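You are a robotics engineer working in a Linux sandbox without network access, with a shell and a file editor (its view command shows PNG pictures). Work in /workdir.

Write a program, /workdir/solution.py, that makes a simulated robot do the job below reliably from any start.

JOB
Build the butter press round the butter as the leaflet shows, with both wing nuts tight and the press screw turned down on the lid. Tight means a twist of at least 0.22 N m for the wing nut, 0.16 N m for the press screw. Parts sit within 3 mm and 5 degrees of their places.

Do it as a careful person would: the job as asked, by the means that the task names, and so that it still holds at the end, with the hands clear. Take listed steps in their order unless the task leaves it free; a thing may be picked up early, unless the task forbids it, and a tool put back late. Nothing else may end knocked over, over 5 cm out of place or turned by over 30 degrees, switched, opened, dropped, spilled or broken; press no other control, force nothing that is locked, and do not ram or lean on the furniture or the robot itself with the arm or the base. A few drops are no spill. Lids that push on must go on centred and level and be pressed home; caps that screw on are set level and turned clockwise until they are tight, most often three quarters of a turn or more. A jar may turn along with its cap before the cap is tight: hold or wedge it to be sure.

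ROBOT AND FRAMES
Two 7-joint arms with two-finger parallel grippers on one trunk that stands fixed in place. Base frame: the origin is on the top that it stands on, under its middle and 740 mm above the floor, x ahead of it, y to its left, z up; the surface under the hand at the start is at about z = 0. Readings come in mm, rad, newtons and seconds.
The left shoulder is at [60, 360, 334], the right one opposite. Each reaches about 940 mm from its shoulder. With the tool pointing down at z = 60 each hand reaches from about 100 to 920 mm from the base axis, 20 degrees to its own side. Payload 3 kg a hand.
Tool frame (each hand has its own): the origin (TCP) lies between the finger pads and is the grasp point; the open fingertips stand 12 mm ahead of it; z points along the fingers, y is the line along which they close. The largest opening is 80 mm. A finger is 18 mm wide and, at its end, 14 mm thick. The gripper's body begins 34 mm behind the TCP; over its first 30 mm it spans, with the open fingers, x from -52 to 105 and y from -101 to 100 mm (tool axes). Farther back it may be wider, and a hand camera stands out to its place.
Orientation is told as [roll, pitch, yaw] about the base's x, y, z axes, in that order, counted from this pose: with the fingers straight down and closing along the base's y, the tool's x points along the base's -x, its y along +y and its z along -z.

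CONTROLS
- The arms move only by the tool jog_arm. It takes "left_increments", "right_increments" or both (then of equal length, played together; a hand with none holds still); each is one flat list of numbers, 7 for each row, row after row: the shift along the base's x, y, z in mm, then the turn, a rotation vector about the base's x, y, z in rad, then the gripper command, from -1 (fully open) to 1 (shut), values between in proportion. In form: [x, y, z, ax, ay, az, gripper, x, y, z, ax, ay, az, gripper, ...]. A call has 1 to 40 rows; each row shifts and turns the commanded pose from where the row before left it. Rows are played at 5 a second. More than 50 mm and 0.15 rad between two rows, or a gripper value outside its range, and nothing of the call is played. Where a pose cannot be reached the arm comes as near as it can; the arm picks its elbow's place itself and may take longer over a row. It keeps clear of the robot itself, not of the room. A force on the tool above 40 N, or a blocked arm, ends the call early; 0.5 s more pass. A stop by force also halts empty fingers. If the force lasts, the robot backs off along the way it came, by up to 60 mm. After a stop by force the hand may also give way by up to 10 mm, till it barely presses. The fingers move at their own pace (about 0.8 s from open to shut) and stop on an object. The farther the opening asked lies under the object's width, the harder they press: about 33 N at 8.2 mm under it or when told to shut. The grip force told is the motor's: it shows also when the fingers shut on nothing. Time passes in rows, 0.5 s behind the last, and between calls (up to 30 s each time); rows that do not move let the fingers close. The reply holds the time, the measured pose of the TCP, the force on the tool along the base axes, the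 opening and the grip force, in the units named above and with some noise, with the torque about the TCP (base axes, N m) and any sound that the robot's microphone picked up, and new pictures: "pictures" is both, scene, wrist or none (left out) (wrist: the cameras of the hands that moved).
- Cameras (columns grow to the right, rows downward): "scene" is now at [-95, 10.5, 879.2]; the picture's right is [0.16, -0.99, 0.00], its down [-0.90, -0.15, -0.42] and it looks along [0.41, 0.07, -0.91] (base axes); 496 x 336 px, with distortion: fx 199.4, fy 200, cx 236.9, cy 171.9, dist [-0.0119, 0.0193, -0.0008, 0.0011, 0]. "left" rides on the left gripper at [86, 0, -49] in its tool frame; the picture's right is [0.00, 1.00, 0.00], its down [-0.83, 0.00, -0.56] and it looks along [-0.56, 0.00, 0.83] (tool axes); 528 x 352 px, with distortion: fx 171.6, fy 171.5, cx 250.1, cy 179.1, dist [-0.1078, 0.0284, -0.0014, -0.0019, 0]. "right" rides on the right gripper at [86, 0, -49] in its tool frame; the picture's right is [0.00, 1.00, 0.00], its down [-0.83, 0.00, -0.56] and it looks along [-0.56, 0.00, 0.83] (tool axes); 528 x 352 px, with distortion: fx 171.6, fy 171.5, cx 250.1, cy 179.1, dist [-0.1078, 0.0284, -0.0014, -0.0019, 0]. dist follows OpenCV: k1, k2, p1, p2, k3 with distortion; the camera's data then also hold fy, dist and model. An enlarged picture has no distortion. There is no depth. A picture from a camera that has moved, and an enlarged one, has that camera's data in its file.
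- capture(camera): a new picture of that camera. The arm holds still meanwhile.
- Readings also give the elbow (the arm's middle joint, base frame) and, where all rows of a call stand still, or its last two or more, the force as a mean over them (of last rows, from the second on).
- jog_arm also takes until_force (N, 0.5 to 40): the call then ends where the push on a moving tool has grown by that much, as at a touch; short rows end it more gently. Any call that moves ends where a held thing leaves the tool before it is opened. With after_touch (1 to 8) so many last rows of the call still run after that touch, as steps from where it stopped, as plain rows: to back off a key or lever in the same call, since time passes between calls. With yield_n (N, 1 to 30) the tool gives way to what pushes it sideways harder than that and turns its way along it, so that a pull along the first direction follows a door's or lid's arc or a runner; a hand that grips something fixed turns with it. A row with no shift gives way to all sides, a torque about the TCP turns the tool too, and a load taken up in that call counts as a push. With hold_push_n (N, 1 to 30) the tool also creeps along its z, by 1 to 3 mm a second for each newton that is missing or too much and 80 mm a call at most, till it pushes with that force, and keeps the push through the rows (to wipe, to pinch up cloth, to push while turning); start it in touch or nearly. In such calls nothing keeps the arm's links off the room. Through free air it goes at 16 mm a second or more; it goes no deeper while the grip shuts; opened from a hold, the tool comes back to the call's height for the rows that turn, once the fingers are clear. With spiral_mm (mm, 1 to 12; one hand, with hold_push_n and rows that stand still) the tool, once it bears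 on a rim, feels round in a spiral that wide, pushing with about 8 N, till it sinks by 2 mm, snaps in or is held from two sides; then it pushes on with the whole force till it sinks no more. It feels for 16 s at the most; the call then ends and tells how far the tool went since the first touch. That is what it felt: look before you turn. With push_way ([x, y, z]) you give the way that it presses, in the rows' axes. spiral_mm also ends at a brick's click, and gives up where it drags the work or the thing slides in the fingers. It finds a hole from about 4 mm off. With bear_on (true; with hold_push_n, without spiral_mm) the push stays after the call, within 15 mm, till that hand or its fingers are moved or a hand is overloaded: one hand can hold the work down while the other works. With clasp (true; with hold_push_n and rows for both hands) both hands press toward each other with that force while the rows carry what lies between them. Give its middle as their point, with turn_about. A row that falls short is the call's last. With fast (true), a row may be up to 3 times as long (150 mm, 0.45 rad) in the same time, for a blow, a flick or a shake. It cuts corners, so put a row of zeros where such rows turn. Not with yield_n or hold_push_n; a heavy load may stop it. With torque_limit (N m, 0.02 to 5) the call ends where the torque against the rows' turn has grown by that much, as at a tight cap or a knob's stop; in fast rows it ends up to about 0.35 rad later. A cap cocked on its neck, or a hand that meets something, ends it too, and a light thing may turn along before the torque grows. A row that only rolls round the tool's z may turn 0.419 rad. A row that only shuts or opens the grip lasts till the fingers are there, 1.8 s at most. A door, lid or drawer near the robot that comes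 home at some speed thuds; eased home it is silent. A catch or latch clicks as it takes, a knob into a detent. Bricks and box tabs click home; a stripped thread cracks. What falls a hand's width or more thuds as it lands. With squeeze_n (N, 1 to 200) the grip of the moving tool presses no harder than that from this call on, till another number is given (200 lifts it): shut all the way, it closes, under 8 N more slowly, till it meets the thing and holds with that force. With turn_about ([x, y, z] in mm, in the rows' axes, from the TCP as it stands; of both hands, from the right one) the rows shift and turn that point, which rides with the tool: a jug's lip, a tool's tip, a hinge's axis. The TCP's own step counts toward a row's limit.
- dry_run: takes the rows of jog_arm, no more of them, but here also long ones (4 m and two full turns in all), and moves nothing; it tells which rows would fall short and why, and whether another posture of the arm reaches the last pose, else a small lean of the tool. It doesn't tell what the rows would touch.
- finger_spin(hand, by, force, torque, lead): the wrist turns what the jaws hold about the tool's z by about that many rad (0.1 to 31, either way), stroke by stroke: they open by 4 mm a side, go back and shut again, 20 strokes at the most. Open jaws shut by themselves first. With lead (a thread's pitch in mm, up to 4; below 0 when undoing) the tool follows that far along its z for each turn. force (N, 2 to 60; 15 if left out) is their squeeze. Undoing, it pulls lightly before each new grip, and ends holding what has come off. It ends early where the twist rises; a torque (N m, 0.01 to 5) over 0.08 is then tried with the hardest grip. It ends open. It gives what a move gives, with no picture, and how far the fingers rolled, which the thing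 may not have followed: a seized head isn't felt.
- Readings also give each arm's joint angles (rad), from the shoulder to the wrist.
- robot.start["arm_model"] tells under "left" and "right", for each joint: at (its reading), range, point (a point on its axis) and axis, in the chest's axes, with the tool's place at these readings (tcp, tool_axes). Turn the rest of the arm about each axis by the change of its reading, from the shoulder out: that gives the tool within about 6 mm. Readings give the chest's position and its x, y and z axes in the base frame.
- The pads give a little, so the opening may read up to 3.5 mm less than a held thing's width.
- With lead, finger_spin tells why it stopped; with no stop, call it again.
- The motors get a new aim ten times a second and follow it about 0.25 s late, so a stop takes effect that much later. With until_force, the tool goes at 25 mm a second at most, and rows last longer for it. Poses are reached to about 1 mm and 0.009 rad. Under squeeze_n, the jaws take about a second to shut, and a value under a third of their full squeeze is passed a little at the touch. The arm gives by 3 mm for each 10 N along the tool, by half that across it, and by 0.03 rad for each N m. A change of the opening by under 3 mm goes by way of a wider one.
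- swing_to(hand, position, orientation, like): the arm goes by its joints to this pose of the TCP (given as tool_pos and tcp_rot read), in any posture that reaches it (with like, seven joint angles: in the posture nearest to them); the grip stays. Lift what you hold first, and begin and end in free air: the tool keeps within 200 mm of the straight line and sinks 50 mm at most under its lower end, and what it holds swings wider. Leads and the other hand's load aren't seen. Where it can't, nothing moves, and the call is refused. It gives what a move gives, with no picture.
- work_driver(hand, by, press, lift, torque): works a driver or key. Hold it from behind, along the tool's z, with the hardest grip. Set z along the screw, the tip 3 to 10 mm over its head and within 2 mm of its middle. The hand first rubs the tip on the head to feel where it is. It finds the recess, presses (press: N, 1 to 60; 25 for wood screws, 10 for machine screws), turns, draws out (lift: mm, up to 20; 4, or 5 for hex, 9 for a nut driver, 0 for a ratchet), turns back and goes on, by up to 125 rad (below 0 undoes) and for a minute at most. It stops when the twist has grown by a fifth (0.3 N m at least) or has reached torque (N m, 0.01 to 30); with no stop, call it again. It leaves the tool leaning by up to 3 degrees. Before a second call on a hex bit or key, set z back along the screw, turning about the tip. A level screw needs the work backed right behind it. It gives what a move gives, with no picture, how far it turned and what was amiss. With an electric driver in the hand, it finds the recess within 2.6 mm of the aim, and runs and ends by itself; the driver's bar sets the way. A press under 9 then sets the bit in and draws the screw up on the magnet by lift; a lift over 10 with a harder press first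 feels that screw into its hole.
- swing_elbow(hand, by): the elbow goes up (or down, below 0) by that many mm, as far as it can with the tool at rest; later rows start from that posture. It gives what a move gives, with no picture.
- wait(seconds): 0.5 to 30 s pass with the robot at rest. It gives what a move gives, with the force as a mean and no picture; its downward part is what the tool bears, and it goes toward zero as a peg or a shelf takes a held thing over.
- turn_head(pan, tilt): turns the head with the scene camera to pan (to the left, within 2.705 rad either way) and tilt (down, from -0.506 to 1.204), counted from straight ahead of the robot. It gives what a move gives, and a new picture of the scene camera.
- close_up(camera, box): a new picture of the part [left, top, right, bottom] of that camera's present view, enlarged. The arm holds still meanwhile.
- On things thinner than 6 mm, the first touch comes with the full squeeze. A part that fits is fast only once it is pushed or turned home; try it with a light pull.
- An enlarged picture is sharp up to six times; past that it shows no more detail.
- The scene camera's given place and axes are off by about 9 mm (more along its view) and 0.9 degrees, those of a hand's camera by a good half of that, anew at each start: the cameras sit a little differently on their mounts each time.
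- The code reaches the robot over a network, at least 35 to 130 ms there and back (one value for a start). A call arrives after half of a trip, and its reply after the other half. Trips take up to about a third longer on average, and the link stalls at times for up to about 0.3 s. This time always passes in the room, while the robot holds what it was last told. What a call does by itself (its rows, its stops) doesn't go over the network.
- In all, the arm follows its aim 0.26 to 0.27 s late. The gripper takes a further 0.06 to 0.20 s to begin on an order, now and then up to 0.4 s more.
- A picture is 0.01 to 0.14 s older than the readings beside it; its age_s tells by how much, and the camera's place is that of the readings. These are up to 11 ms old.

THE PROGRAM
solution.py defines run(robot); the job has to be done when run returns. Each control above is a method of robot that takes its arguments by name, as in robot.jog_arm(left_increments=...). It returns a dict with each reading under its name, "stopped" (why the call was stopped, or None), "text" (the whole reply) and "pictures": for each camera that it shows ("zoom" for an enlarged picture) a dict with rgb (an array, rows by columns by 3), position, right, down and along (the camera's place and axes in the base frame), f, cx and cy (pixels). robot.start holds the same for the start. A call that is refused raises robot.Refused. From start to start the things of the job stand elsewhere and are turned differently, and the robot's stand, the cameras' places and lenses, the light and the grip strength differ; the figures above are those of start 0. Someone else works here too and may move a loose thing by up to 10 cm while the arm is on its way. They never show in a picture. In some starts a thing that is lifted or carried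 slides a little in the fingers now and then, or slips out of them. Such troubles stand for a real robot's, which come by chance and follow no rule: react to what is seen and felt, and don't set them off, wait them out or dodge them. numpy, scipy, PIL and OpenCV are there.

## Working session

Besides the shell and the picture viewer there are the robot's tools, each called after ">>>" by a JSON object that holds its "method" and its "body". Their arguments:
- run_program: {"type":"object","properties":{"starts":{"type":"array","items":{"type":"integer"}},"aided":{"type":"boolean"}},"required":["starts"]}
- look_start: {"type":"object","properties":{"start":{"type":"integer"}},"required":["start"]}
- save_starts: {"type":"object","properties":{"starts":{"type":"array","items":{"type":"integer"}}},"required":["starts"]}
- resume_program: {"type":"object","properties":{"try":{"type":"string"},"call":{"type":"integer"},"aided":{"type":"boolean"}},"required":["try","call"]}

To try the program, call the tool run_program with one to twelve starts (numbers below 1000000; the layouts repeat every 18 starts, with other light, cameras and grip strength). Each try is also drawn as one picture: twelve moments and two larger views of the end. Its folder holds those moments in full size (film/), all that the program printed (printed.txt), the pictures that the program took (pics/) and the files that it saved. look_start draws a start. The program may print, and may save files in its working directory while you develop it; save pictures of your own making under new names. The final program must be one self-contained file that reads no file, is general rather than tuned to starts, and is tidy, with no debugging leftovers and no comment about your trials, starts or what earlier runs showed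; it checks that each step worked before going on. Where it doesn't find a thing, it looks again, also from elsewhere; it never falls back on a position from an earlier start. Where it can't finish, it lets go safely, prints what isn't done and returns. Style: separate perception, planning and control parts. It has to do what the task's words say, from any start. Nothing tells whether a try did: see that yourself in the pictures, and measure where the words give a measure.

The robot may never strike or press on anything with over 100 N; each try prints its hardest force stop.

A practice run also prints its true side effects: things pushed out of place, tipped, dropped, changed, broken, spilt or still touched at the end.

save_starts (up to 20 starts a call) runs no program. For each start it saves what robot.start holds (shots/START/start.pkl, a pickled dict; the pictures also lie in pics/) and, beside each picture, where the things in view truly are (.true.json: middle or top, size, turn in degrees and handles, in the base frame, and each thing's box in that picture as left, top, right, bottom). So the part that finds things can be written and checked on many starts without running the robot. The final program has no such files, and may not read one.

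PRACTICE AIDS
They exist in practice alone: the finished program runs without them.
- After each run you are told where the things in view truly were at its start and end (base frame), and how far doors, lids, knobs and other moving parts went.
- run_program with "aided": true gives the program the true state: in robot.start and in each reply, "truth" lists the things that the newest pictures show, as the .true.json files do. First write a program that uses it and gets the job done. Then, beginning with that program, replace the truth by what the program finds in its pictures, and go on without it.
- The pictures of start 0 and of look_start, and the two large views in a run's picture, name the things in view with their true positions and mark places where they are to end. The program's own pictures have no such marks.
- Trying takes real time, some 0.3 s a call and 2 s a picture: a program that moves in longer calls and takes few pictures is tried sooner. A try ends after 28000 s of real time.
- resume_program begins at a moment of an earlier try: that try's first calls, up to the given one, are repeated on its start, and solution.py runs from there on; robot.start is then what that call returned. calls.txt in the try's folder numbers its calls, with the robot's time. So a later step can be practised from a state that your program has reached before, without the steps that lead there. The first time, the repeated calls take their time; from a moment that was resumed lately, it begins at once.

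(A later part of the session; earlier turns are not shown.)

```bash
cd /workdir && cat src/f_job.py
```

```text
# ======================================================================================
# The job
# ======================================================================================

MOUNT_PLAY = np.array([5, 5, 10, 0.012, 0.012, 0.012])      # how far a camera may sit from its stated pose
PRESS_PLAY = np.array([3, 3, 0.3, 0.002, 0.002, 0.03])
SWAY = np.array([1, 1, 1, 0.005, 0.005, 0.003])             # how far one camera may disagree with the other
HEAVIEST = 5.0                                              # N; more than any one part weighs
MIDDLE = 336, 60                                            # of the table
VANTAGES = (0, 0), (-80, 50), (60, -50), (-80, -70)         # shifts of the views over it, for a second look
# The distances, headings and pitches from which a hand may look at a lost part.
INSPECTION = [(430, 0, 0.596)] + [(460, yaw, 0.03) for yaw in (1.2, -1.2, 0, 2.2, -2.2, 0.6, -0.6)]
# Where, beside its seat, a part that catches is tried.
SEARCH = [(0, 0), (0, 0), (1.2, 0), (-1.2, 0), (0, 1.2), (0, -1.2), (1.3, 1.3), (-1.3, -1.3), (1.3, -1.3), (-1.3, 1.3),
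          (2.4, 0), (-2.4, 0)]


class Workplace:
    """Keeps track of the things on the table, and takes the hands' cameras to where they see them."""

    def __init__(self, robot):
        self.hands = self.left, self.right = Hand(robot, "left"), Hand(robot, "right")
        self.press = None       # the board with all that is built on it
        self.built = []         # those parts, in the board's frame
        self.tipped = []        # which of its pieces lean in their grooves
        self.things = []        # all else on the table
        self.lost = {}          # the parts that may lie anyhow, and the poses in which they were last seen
        self.open_seats = {name: list(step.seats) for name, step in STEPS.items()}

    @property
    def scene(self):
        return [self.press, TRUNK, WALL] + self.things

    @property
    def pieces(self):
        """The press as separate things."""
        board = Thing("board", KINDS["board"].shape, self.press.pose, KINDS["board"])
        return [board] + [part.at(self.press.pose @ part.pose) for part in self.built]

    def parts(self, step):
        parts = [thing for thing in self.things if thing.name == step.name]
        if not parts:
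            raise Trouble(f"the {step.name} was not found")
        return parts

    def missing(self, name, found):
        return len(self.open_seats.get(name, [name])) - sum(thing.name == name for thing in found)

    def lose(self, part, *earlier_poses):
        self.things = [thing for thing in self.things if thing is not part]
        self.lost[part.name] = [part.pose, *earlier_poses]

    def book(self, part, seat):
        """Counts a part as built in."""
        self.things.remove(part)
        self.built.append(part.at(seat))
        self.press.shape = self.press.shape.joined(part.shape, seat)
        seats = self.open_seats[part.name]
        del seats[int(np.argmin([norm((other - seat)[:3, 3]) for other in seats]))]

    def take_turn(self, hand):
        for other in self.hands:
            if other is not hand:
                other.retire()

    def overview(self, hand, x, y):
        """A view from high above a point of the table."""
        self.take_turn(hand)
        hand.swing(camera_over(np.array([x + 64, y, 0]), 440, 0, 0.596, hand.camera))
        hand.set_opening(80)
        return hand.look([(x + a, y + b, 0) for a in span(240) for b in span(340)])

    def inspect(self, point, radius):
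        """Up to three views of a point's surroundings, from far apart."""
        hand, views = self.left if point[1] > 40 else self.right, []
        self.take_turn(hand)
        for distance, yaw, pitch in INSPECTION:
            pose = camera_over(point, distance, hand.sign * yaw, pitch, hand.camera)
            wanted = len(views) < 3 and all(norm((pose @ hand.camera)[:3, 3] - view.eye) > 200 for view in views)
            if wanted and hand.arm.can_pose(pose, Obstacles(self.scene)) and hand.swing(pose):
                hand.set_opening(80)
                views.append(hand.look(point + list(itertools.product(span(radius), span(radius), (-20, 40)))))
        return views

    def side_views(self, hand, seat, points):
        """A view of points over a seat from the other hand, nearly level; none if it can't be had."""
        other = self.left if hand is self.right else self.right
        for yaw in -1.9, -2.25:
            pose = camera_over(np.r_[seat[:2, 3], 135], 430, other.sign * yaw, -0.52, other.camera)
            there = norm((other.pose - pose)[:3, 3]) < 20
            if there or other.arm.can_pose(pose, Obstacles(self.scene)) and other.swing(pose):
                if other.opening < 80:
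                    other.set_opening(80)
                view = other.look(points)
                view.mount = other.mount.at(other.mount.pose)
                view.fingers.append(Thing("hand", hand_shape(hand.width), hand.pose))
                fit([view], [self.press], {view.mount: SWAY}, self.scene)
                note('  side view', agreement([view], self.press, self.scene), difference(other.mount.pose, view.mount.pose), view, self.press)  # DEBUG
                if agreement([view], self.press, self.scene) > 0.45:
                    return [view]
        return []

    def calibrate(self):
        """Finds the board, and from views round it how the two cameras really sit."""
        views, self.press = [], None
        for hand in self.hands:
            hand.mount.pose = shift()
            if hand.pose[0, 3] > 0:
                hand.go(hand.front)
        for hand in self.hands:
            views.append(self.overview(hand, *MIDDLE))
            self.press = self.press or detect([PlanView(views[-1])], "board", [], least=0.3)
            if not self.press:
                raise Trouble("the board was not found")
            middle = apply(self.press.pose, [0, 0, 40])
            for yaw, pitch in (-1.4, 0.45), (0.3, 0.05):
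                hand.go(camera_over(middle, 300, hand.sign * yaw, pitch, hand.camera))
                views.append(hand.look(apply(self.press.pose, self.press.shape.corners())))
        loose = {self.press: ON_TABLE, self.left.mount: MOUNT_PLAY, self.right.mount: MOUNT_PLAY}
        fit(views, [self.press], loose, [self.press], 12)
        scores = [agreement([view], self.press, []) for view in views]
        note('calibrated', scores, [difference(shift(), hand.mount.pose) for hand in self.hands], self.press)  # DEBUG
        if min(scores) < 0.5:
            raise Trouble("the views of the board do not agree")

    def find_press(self, plan):
        if settle([plan.view], self.press, self.scene) < 0.5:
            board = detect([plan], "board", [], least=0.25)
            if not board:
                raise Trouble("the press was not found")
            turns = round(wrap(heading(self.press.pose) - heading(board.pose)) / np.pi)
            self.press.pose = board.pose @ turn(z=turns * np.pi)
            settle([plan.view], self.press, [], reach=20)
            note('press moved', agreement([plan.view], self.press, []), self.press)  # DEBUG
        self.check_sides(plan.view)

    def check_press(self, view):
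        before = self.press.pose
        fit([view], [self.press], {self.press: PRESS_PLAY}, self.scene)
        score = agreement([view], self.press, self.scene)
        if score < .6: note('  press', score, view, self.press)  # DEBUG
        self.press.pose = levelled(self.press.pose, 0) if score > 0.35 else before
        if score <= 0.35:
            raise Trouble("the press is not where it was")
        self.check_sides(view)

    def check_sides(self, view):
        """Until a clamp holds them, a part that catches may tip the sides outward, and they stay so."""
        pieces = [] if any(part.name == "clamp" for part in self.built) else self.pieces
        self.tipped = [number for number, piece in enumerate(pieces)
                       if piece.name == "side" and has_tipped(view, piece, pieces + self.things)]
        if self.tipped: note('TIPPED', self.tipped, view, [pieces[k] for k in self.tipped])  # DEBUG

    def search(self, plans, name, found):
        """Looks closely wherever a missing part may lie, till it is seen; else None."""
        scene, standing = self.pieces + found[1:], detect(plans, name, found)
        former = self.lost.get(name, [shift(*MIDDLE)])
        hints = former + [self.press.pose @ seat for seat in self.open_seats[name]] + ([standing.pose] if standing else [])
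        beneath = [landing(pose[:3, 3] + 20 * UP, np.r_[pose[:2, 3], 14], scene) for pose in former]
        seen = []
        for point in ([standing.centre()] if standing else []) + suspects(plans, name, scene, beneath)[:4] + beneath:
            if all(norm(point - other) > 35 for other in seen):
                seen.append(point)
                views = self.inspect(point, np.ptp(KINDS[name].shape.corners(), axis=0).max() / 2 + 50)
                part = len(views) > 1 and locate(views, name, scene, point, hints)
                if part:
                    return part
        return None

    def take_stock(self, x, y):
        """Lists anew all that is on the table, from views over and beside a point."""
        plans = [PlanView(self.overview(hand, x, y + aside))
                 for hand, aside in ((self.right, 0), (self.right, -300), (self.left, 300))]
        self.find_press(plans[0])
        found, moved = [self.press] + [leaflet for plan in plans for leaflet in plan.leaflets()], {}
        for thing in [thing for thing in self.things if thing.kind]:
            if not is_upright(thing.pose):
                self.lose(thing)
            elif still_there(plans, thing, self.scene):
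                found.append(thing)
            else:
                moved[thing.name] = [thing.pose]
        for name in list(KINDS)[1:]:
            for _ in range(0 if name in self.lost else self.missing(name, found)):
                thing = detect(plans, name, found)
                note('found' if not self.things else 'refound', name, thing)  # DEBUG
                found += [thing] if thing else []
        self.lost = {**moved, **self.lost}
        for name in STEPS:
            for _ in range(self.missing(name, found)):
                found += filter(None, [self.search(plans, name, found)])
        self.lost = {name: poses for name, poses in self.lost.items() if name in STEPS and self.missing(name, found)}
        self.things = found[1:] + [box for plan in plans for box in plan.clutter(found + [ARM_FEET])]

    def survey(self):
        """Looks over the table, and while a part is missing, again from elsewhere."""
        for vantage in VANTAGES:
            self.take_stock(*np.add(MIDDLE, vantage))
            if not any(self.missing(name, self.things) for name in STEPS):
                return

    def look_closely(self, hand, part, spin=0.0):
        view, before = hand.look(part.surroundings(20)), part.pose
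        score = settle([view], part, self.scene, 5, spin)
        note('close look', score, difference(before, part.pose)[:2], part, view)  # DEBUG
        if score < part.kind.faintest - 0.1 * is_stray(part):
            part.pose = before
            raise Trouble(f"the {part.name} is not where it was")
        if norm(difference(before, part.pose)[3:]) > 0.5:
            raise Trouble(f"the {part.name} is turned")


class Job(Workplace):
    """Works through the leaflet."""

    def __init__(self, robot):
        super().__init__(robot)
        self.plan = None        # the plan that is being carried out
        self.failed = []        # the plans that the arm could not follow, or that need not be tried twice

    def planner(self, step):
        return Planner(step, self.open_seats[step.name], self.hands, self.scene)

    # ---- Taking and carrying ----

    def get_ready(self, searches):
        """The first plan that the robot finds within its reach, with the hand swung to its beginning; or None."""
        for plans in searches:
            refused = []
            for plan in (plan for plan in plans if not any(map(plan.is_like, refused + self.failed))):
                self.take_turn(plan.hand)
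                if plan.hand.swing(plan.route.poses[0]) and plan.hand.can_follow(plan.route):
                    note('plan', plan.part.name, plan.hand.side, 'pinch' * plan.grip.slants + ('fit' if plan.step else 'drag' if plan.grip.drags else 'carry'), plan.cost, plan.grasp[:3, 3], lean(plan.part.pose @ plan.grasp), plan.route.room, plan.goal[:2, 3], plan.goal[2, :3] if plan.grip.slants else '')  # DEBUG
                    self.plan = plan
                    return plan
                refused.append(plan)
                note('  no', plan.part.name, plan.hand.side, plan.cost, plan.grasp[:3, 3], lean(plan.grasp), plan.route.room)  # DEBUG
                if len(refused) > 9:
                    break
        return None

    def approach(self, plan):
        """Brings the open fingers near the part, after a close look at it."""
        hand, part, grip = plan.hand, plan.part, plan.grip
        hand.opening = grip.opening
        hand.go_by(*hand.arm.way_down(part.pose @ plan.grasp, grip.backed(part.pose @ plan.grasp))[:2])
        self.look_closely(hand, part)
        hand.go_by(grip.backed(part.pose @ plan.grasp))
        plan.origin = part.pose

    def take(self, plan):
        hand, part = plan.hand, plan.part
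        self.approach(plan)
        if hand.touch(part.pose @ plan.grasp, 5) and norm((hand.pose - part.pose @ plan.grasp)[:3, 3]) > 2.5:
            note('met', difference(part.pose @ plan.grasp, hand.pose), hand.force)  # DEBUG
            raise Trouble(f"the fingers met something beside the {part.name}")
        hand.set_opening(0, squeeze_n=STEPS[part.name].squeeze)
        note('gripped', hand.width, difference(hand.pose, part.pose @ plan.grasp)[:3])  # DEBUG
        if not plan.grip.narrowest < hand.width < plan.grip.width + 2.5:
            raise Trouble(f"the fingers did not get the {part.name}")
        plan.held = inverse(hand.pose) @ part.pose
        plan.held[1, 3] = inverse(plan.grasp)[1, 3]

    def carry(self, plan):
        """Lifts the held part, and brings it over its goal."""
        hand = plan.hand
        hand.ease(raised(hand.aim, plan.grip.depth))
        if hand.force[2] < -HEAVIEST:
            raise Blocked(f"the {plan.part.name} hangs on to something")
        note('  lifted', hand.force)  # DEBUG
        hand.travel(path(hand.aim, plan.crossing[0]) + plan.crossing[1:])
        if not plan.holds:
            raise Dropped("the part slipped out of the fingers")

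    def release(self, plan, opening=0):
        hand, plan.held = plan.hand, None
        hand.set_opening(max(opening, hand.width + RELEASE_GAP, plan.grip.width + RELEASE_GAP))
        hand.ease(plan.grip.backed(hand.aim))
        hand.go_by(hand.arm.outward(raised(hand.aim, 40)))

    def set_down(self, plan, goal, height):
        """Lowers the held part from so high above a goal till it rests, and lets it go."""
        hand, place = plan.hand, goal @ inverse(plan.held)
        hand.go(raised(place, height))
        if hand.touch(raised(place, -8), 4, row=2.5) and (hand.pose - place)[2, 3] > 3:
            hand.touch(raised(place, -8), 6, row=2)
        note('set down', difference(goal, plan.hand.pose @ plan.held))  # DEBUG
        plan.part.pose = goal
        self.release(plan)

    def drag(self, plan):
        """Sets the fingertips on the part, or round a boss on it, and slides it over the mat."""
        hand, part, grip = plan.hand, plan.part, plan.grip
        self.approach(plan)
        if not hand.touch(raised(part.pose @ plan.grasp, -8), 2, row=2):
            raise Trouble(f"the {part.name} is not where it was")
        if grip.gap:
            hand.set_opening(grip.width - 3)
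        held = inverse(hand.pose) @ part.pose
        hand.bear(path(hand.aim, plan.goal @ inverse(held), row=(5, 0.04), eased=False), 5)
        note('dragged', difference(plan.goal, hand.pose @ held), hand.force, hand.width)  # DEBUG
        part.pose = shift(*(hand.pose @ held - plan.goal)[:2, 3]) @ plan.goal
        hand.set_opening(grip.opening)
        hand.ease(grip.backed(hand.aim))
        hand.go_by(hand.arm.outward(raised(hand.aim, LOOK_HEIGHT - grip.depth)))

    def move_aside(self, plan):
        """Drags, carries or turns a part to where it is easier to take, and sees how it has come to rest."""
        if plan.grip.drags:
            self.drag(plan)
        else:
            self.take(plan)
            self.carry(plan)
            self.set_down(plan, plan.goal, plan.hover)
        if plan.grip in STEPS[plan.part.name].aside:
            self.look_closely(plan.hand, plan.part, spin=0.4)
            self.plan = None
        else:
            self.failed.append(plan)
            self.lose(plan.part)
            self.plan = None
            self.survey()

    def clear_crossbar(self):
        """Takes the crossbar from behind the board while it can be had, if the mould will be in the hand's way."""
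        step, later = STEPS["crossbar"], [Thing("mould", MOULD, self.press.pose)]
        for _ in range(4):
            planner, bar = self.planner(step), self.parts(step)[0]
            if not is_stray(bar) and next(planner.within(self.scene + later).fittings([bar], EASY), None):
                return
            plan = self.get_ready([planner.detours(bar, later), planner.detours(bar)]
                                  + [planner.rescues(bar), planner.tugs(bar)] * is_stray(bar))
            if not plan:
                return
            self.move_aside(plan)

    def straighten(self, number):
        """Stands up a side that has tipped, by closing the fingers gently where it ought to be."""
        pieces = self.pieces
        planner, side = self.planner(STEPS["side"]).within(pieces + self.scene[1:]), pieces[number]
        plan = self.get_ready([planner.moves(STRAIGHTENING_GRIP, side, [(0, side.pose)], DESPERATE)])
        if plan:
            hand = plan.hand
            hand.opening = plan.grip.opening
            hand.go_by(*hand.arm.way_down(plan.pick, plan.grip.backed(plan.pick))[:3])
            if not hand.touch(plan.pick, 5):
                hand.set_opening(0, squeeze_n=7)
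            note('straightened', hand.width, hand.force)  # DEBUG
            self.release(plan)
            self.check_press(hand.look(self.press.surroundings(0)))
            self.plan = None

    # ---- Fitting ----

    def sight(self, plan, seat, gripped, from_aside):
        """Measures the held part against the press, if need be also with the other hand's camera."""
        hand, part, goal = plan.hand, plan.part, self.press.pose @ seat
        part.pose = hand.pose @ gripped
        points = np.vstack([part.surroundings(8), part.at(goal).surroundings(8),
                            apply(self.press.pose, [(x, y, TOP) for x in span(80) for y in span(45)])])
        views = [hand.look(points)]
        before = self.press.pose  # DEBUG
        self.check_press(views[0])
        views += self.side_views(hand, goal, points) if from_aside else []
        score = fit_held(views, part, self.scene, hand.pose)
        note('sight', score, difference(before, self.press.pose)[:2], difference(gripped, inverse(hand.pose) @ part.pose), *views, part)  # DEBUG
        plan.held = inverse(hand.pose) @ part.pose
        slide, home = plan.held @ inverse(gripped), self.press.pose @ seat @ inverse(plan.held)
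        slid = abs(slide[2, 3]) + 40 * abs(rotation_vector(slide)[1])
        cramped = slid > 1 and crowding(home, hand.width + RELEASE_GAP, Obstacles([self.press])) > DESPERATE
        if score < part.kind.faintest or slid > 11 or cramped:
            raise Trouble(f"the {part.name} has shifted in the fingers")

    def push_home(self, step, hand, home):
        """Lowers the held part from above its seat; tells whether it got there."""
        hand.go(raised(home, step.entry + 5))
        if step.entry > step.lead_in and hand.touch(raised(home, step.lead_in + 3), 4):
            note('insert early', difference(home, hand.pose), hand.force)  # DEBUG
            return False
        if not hand.touch(raised(home, step.lead_in - 5), step.push, row=1.5):
            hand.touch(raised(home, -6), step.push, row=3)
        for _ in range(2):
            gap = (hand.pose - home)[2, 3]
            if step.thread + 1.2 < gap < step.lead_in - 1:      # it has entered and binds: give way to its guides
                note('  binds', difference(home, hand.pose), hand.force)  # DEBUG
                hand.play([shift(*0.3 * hand.force[:2]) @ hand.aim] * 2)
                hand.touch(raised(hand.aim, -gap - 6), 1.5 * step.push, row=1.5)
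        note('insert', difference(home, hand.pose), hand.force, hand.torque)  # DEBUG
        return (hand.pose - home)[2, 3] < step.thread + 1.8

    def insert(self, plan, seat):
        """Tries the part on its seat, and if it catches, a little beside it."""
        hand, step, gripped = plan.hand, plan.step, plan.held
        for attempt, offset in enumerate(SEARCH):
            self.sight(plan, seat, gripped, from_aside=step.edge_on or attempt > 0)
            if attempt and self.tipped:
                raise Trouble("a side of the mould has tipped")
            home = self.press.pose @ shift(*offset) @ seat @ inverse(plan.held)
            arrived, gap = self.push_home(step, hand, home), (hand.pose - home)[2, 3]
            if arrived:
                plan.part.pose = raised(self.press.pose @ seat, gap)
                return
            hand.ease(raised(hand.aim, plan.hover - gap))
        raise Trouble(f"the {step.name} does not go in")

    def tighten(self, plan, seat):
        """Turns a threaded part down, half a turn to each grip, till it holds its torque."""
        hand, step, part, plan.held = plan.hand, plan.step, plan.part, None     # its thread bears it now
        home = self.press.pose @ seat
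        axis, gap = home[:3, 3], (part.pose - home)[2, 3]
        for _ in range(int(2 * (step.thread + 5) / step.pitch) + 4):
            start, brisk = hand.pose, lean(hand.aim) < 0.02 and gap > 1 + step.pitch
            tight = hand.twist(axis, step.pitch / 2 + 0.4, step.torque, 0.3 if brisk else 0.1)
            gap += (hand.pose - start)[2, 3]
            part.pose = raised(home, gap) @ turn(z=hand_heading(hand.pose) - hand_heading(start))
            note('turn', tight, gap, hand.force, hand.torque[2], hand.width)  # DEBUG
            if tight:
                return
            hand.set_opening(TURNING_OPENING)
            end = turn_about(axis, -np.pi) @ raised(home @ plan.grasp, max(gap, 1))
            hand.travel(path(hand.aim, end) + stroke(end, axis, np.pi, row=0.4))
            hand.set_opening(0)
            if hand.width < plan.grip.narrowest:
                raise Dropped(f"the {step.name} came off")
        raise Trouble(f"the {step.name} does not get tight")

    def verify(self, hand, part, seat):
        """Counts a part as built in, if it is seen on its seat."""
        step, views = STEPS[part.name], [hand.look(self.press.surroundings(0))]
        self.check_press(views[0])
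        if step.thread:     # it may have turned less than the fingers
            part.pose = self.press.pose @ shift(*seat[:3, 3]) @ turn(z=heading(part.pose) - heading(self.press.pose))
            settle(views, part, self.scene, spin=0.7)
            seat = shift(*seat[:3, 3]) @ turn(z=heading(part.pose) - heading(self.press.pose))
        part.pose = self.press.pose @ seat
        if step.edge_on:
            views += self.side_views(hand, part.pose, np.vstack([part.surroundings(8), self.press.surroundings(-25)]))
        wanted = part.centre()
        score, error = fit_seated(views, part, self.scene), part.centre() - wanted
        note('verify', score, error, *views, part)  # DEBUG
        if score < part.kind.faintest - 0.1 or norm(error[:2]) > 3 or abs(error[2]) > (5 if len(views) == 1 else 2.5):
            raise Trouble(f"the {part.name} is not seen in its place")
        self.book(part, seat)

    def build_in(self, plan, set_on):
        """Brings a part to its seat, unless it is set on already, and tightens it if it has a thread."""
        step, seat = plan.step, inverse(self.press.pose) @ plan.goal
        self.take(plan)
        if not set_on:
            self.carry(plan)
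            self.insert(plan, seat)
        if plan.grip.slants:        # a slanting hand cannot turn it
            self.release(plan)
        else:
            if step.thread:
                self.tighten(plan, seat)
            self.release(plan, TURNING_OPENING if step.thread else 0)
            self.verify(plan.hand, plan.part, seat)
        self.plan = None

    def fit_part(self, step):
        """Fits the next part of a step. One that has fallen over or is hard to take is first stood up or moved."""
        for number in self.tipped:
            self.straighten(number)
        count = len(self.built)
        for moves in range(8):
            planner, parts = self.planner(step), self.parts(step)
            seated = [part for part in parts if planner.seat_of(part) is not None]
            if seated and not step.thread:
                self.book(seated[0], inverse(self.press.pose) @ planner.seat_of(seated[0]))
            else:
                plan = self.get_ready([planner.fittings(seated, DESPERATE)] if seated else planner.searches(parts, moves < 3))
                if not plan:
                    raise Trouble(f"no hand can bring the {step.name} to its place")
                if plan.step:
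                    self.build_in(plan, plan.part in seated)
                else:
                    self.move_aside(plan)
            if len(self.built) > count:
                return
        raise Trouble(f"the {step.name} stays hard to take")

    # ---- After trouble ----

    def park(self, plan):
        """Sets a held part down on a free spot."""
        parking = next(self.planner(STEPS[plan.part.name]).parkings(plan), None)
        if not parking:
            raise Trouble("there is no free spot")
        note('park', parking.cost, parking.goal[:2, 3])  # DEBUG
        plan.hand.travel(path(plan.hand.aim, parking.crossing[0]) + parking.crossing[1:])
        self.set_down(plan, parking.goal, parking.hover)

    def put_back(self, plan):
        """Takes a held part back along the way that it came."""
        hand, way = plan.hand, plan.crossing
        nearest = int(np.argmin([norm(difference(hand.aim, pose) * [1, 1, 0.3, 100, 100, 100]) for pose in way]))
        hand.ease(raised(hand.aim, max((way[nearest] - hand.aim)[2, 3], 1)))
        hand.travel(path(hand.aim, way[nearest]) + way[nearest::-1])
        self.set_down(plan, plan.origin, plan.grip.depth)

    def lower(self, plan):
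        """Sets a held part down on whatever is under it."""
        plan.hand.touch(raised(plan.hand.aim, -plan.part.at(plan.hand.aim @ plan.held).bottom() - 5), 4)
        plan.part.pose = plan.hand.pose @ plan.held
        self.release(plan)

    def back_off(self, doubtful):
        """Sets a held part down and frees the fingers. A part that was touched, or is doubtful, counts as lost."""
        plan, self.plan = self.plan, None
        if not plan:
            return
        self.take_turn(plan.hand)
        for way_out in [self.park] * (plan not in self.failed) + [self.put_back, self.lower]:
            if plan.holds:
                with contextlib.suppress(Trouble):
                    way_out(plan)
        hand = plan.hand
        if plan.held is not None:
            plan.part.pose = hand.pose @ plan.held
        if plan.origin is not None:
            self.lose(plan.part, plan.origin)
        elif doubtful:
            self.lose(plan.part)
        if hand.opening < hand.width + 2:
            hand.set_opening(hand.width + RELEASE_GAP)
        hand.play(path(hand.aim, plan.grip.backed(hand.aim), row=(8, 0.1)))

    def persist(self, action, *arguments):
        """Tries an action, and after trouble again with a fresh look over the table."""
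        troubles = []
        while True:
            try:
                if troubles and self.things:
                    self.back_off(doubtful=len(troubles) > 1)
                    self.survey()
                return action(*arguments)
            except Trouble as trouble:
                print(f"Trouble: {trouble}.")
                note('TROUBLE', str(trouble), [h.pose[:3, 3] for h in self.hands if h.pose[0, 3] > 0])  # DEBUG
                troubles.append(str(trouble))
                if isinstance(trouble, Blocked) and self.plan:
                    self.failed.append(self.plan)
                if troubles.count(troubles[-1]) > 4 or len(troubles) > 12:
                    raise

    # ---- From start to end ----

    def work(self):
        if not self.things:
            self.persist(self.calibrate)
            self.persist(self.survey)
        for step in STEPS.values():
            if step.name == "butter" and self.open_seats["butter"]:
                self.persist(self.clear_crossbar)
            while self.open_seats[step.name]:
                checkpoint(self)  # DEBUG
                self.persist(self.fit_part, step)

    def leave(self):
        """Lets go of all, and takes the hands away."""
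        with contextlib.suppress(Trouble):
            self.back_off(doubtful=False)
        for hand in self.hands:
            with contextlib.suppress(Trouble):
                hand.retire()


def run(robot):
    job = Job(robot)
    try:
        job.work()
        print("The press is built, and the nuts and the screw are tight.")
    except (Trouble, robot.Refused) as trouble:
        left = ", ".join(name for name, seats in job.open_seats.items() for _ in seats)
        print(f"Not finished, because {trouble}. Not fitted: {left}.")
    job.leave()
```

```bash
cd /workdir && cat vv.py | head -60; ls shots | tr '\n' ' '; ls; ls tries 2>/dev/null | tail -30
```

```text
from dv import *
import sys,glob
def views_of(run):
    d=sorted(glob.glob(f'/workdir/runs/{run}*'))[0]; shots,views=load(d+'/views.pkl')
    for s in shots.values():
        if s['pic']['rgb'].ndim<3: s['pic']['rgb']=cv2.imdecode(s['pic']['rgb'],1)[...,::-1]
    return shots,views
def mk(shots,n,mount=None):
    s=shots[n]; m=Thing('m',None,s['mount'] if mount is None else mount)
    return View(s['pic'],m,[Thing('f',visible_hand(s['width']),s['pose'])])
if __name__=='__main__':
    shots,views=views_of(sys.argv[1]); ims=[]
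    for a in sys.argv[2:]:
        n=int(a.rstrip('r')); rec=[v for v in views if v[1]==n]
        v=mk(shots,n,rec[-1][4] if rec else None)
        if a.endswith('r') or not rec: ims.append(cv2.resize(np.ascontiguousarray(((shots[n]['pic']['rgb'][...,::-1]/255.)**.7*255).astype(np.uint8)),None,fx=1.5,fy=1.5,interpolation=cv2.INTER_CUBIC)); continue
        scene=rec[-1][2]; th=[t for t in scene if any(np.allclose(t.pose,x.pose) for x in rec[-1][3])]
        v.image=(v.image/255)**.7*255
        ims.append(draw(v,th,scene,1.5))
    mont(ims,'tmp/a.png',2 if len(ims)>1 else 1)
0 1 10 11 12 13 14 15 16 17 2 2000 2001 2002 2003 2004 2005 2006 2007 2008 2009 2010 2011 2012 2013 2014 2015 2016 2017 2018 2019 3 4 5 6 7 8 9 allplan
ba1.py
ba2.py
ba3.py
ba4.py
build.py
dev.py
dev_reach.py
drops.py
dv.py
e1.py
e2.py
e3.py
e4.py
ed.py
kin.py
lg
lib.py
m.py
mont.py
ov
pics
py
reg.py
runs
scenes.py
shots
solution.py
src
start0
t1.py
t10.py
t11.py
t12.py
t13.py
t14.py
t15.py
t16.py
t17.py
t18.py
t2.py
t20.py
t21.py
t22.py
t23.py
t24.py
t3.py
t4.py
t5.py
t6.py
t7.py
t8.py
t9.py
tl.py
tl2
tl2.py
tl3.py
tmp
tp
tp.py
vis0.py
vv.py
x1.py
x10.py
x11.py
x12.py
x13.py
x2.py
x3.py
x4.py
x5.py
x6.py
x7.py
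x8.py
x9.py
xlib.py
```

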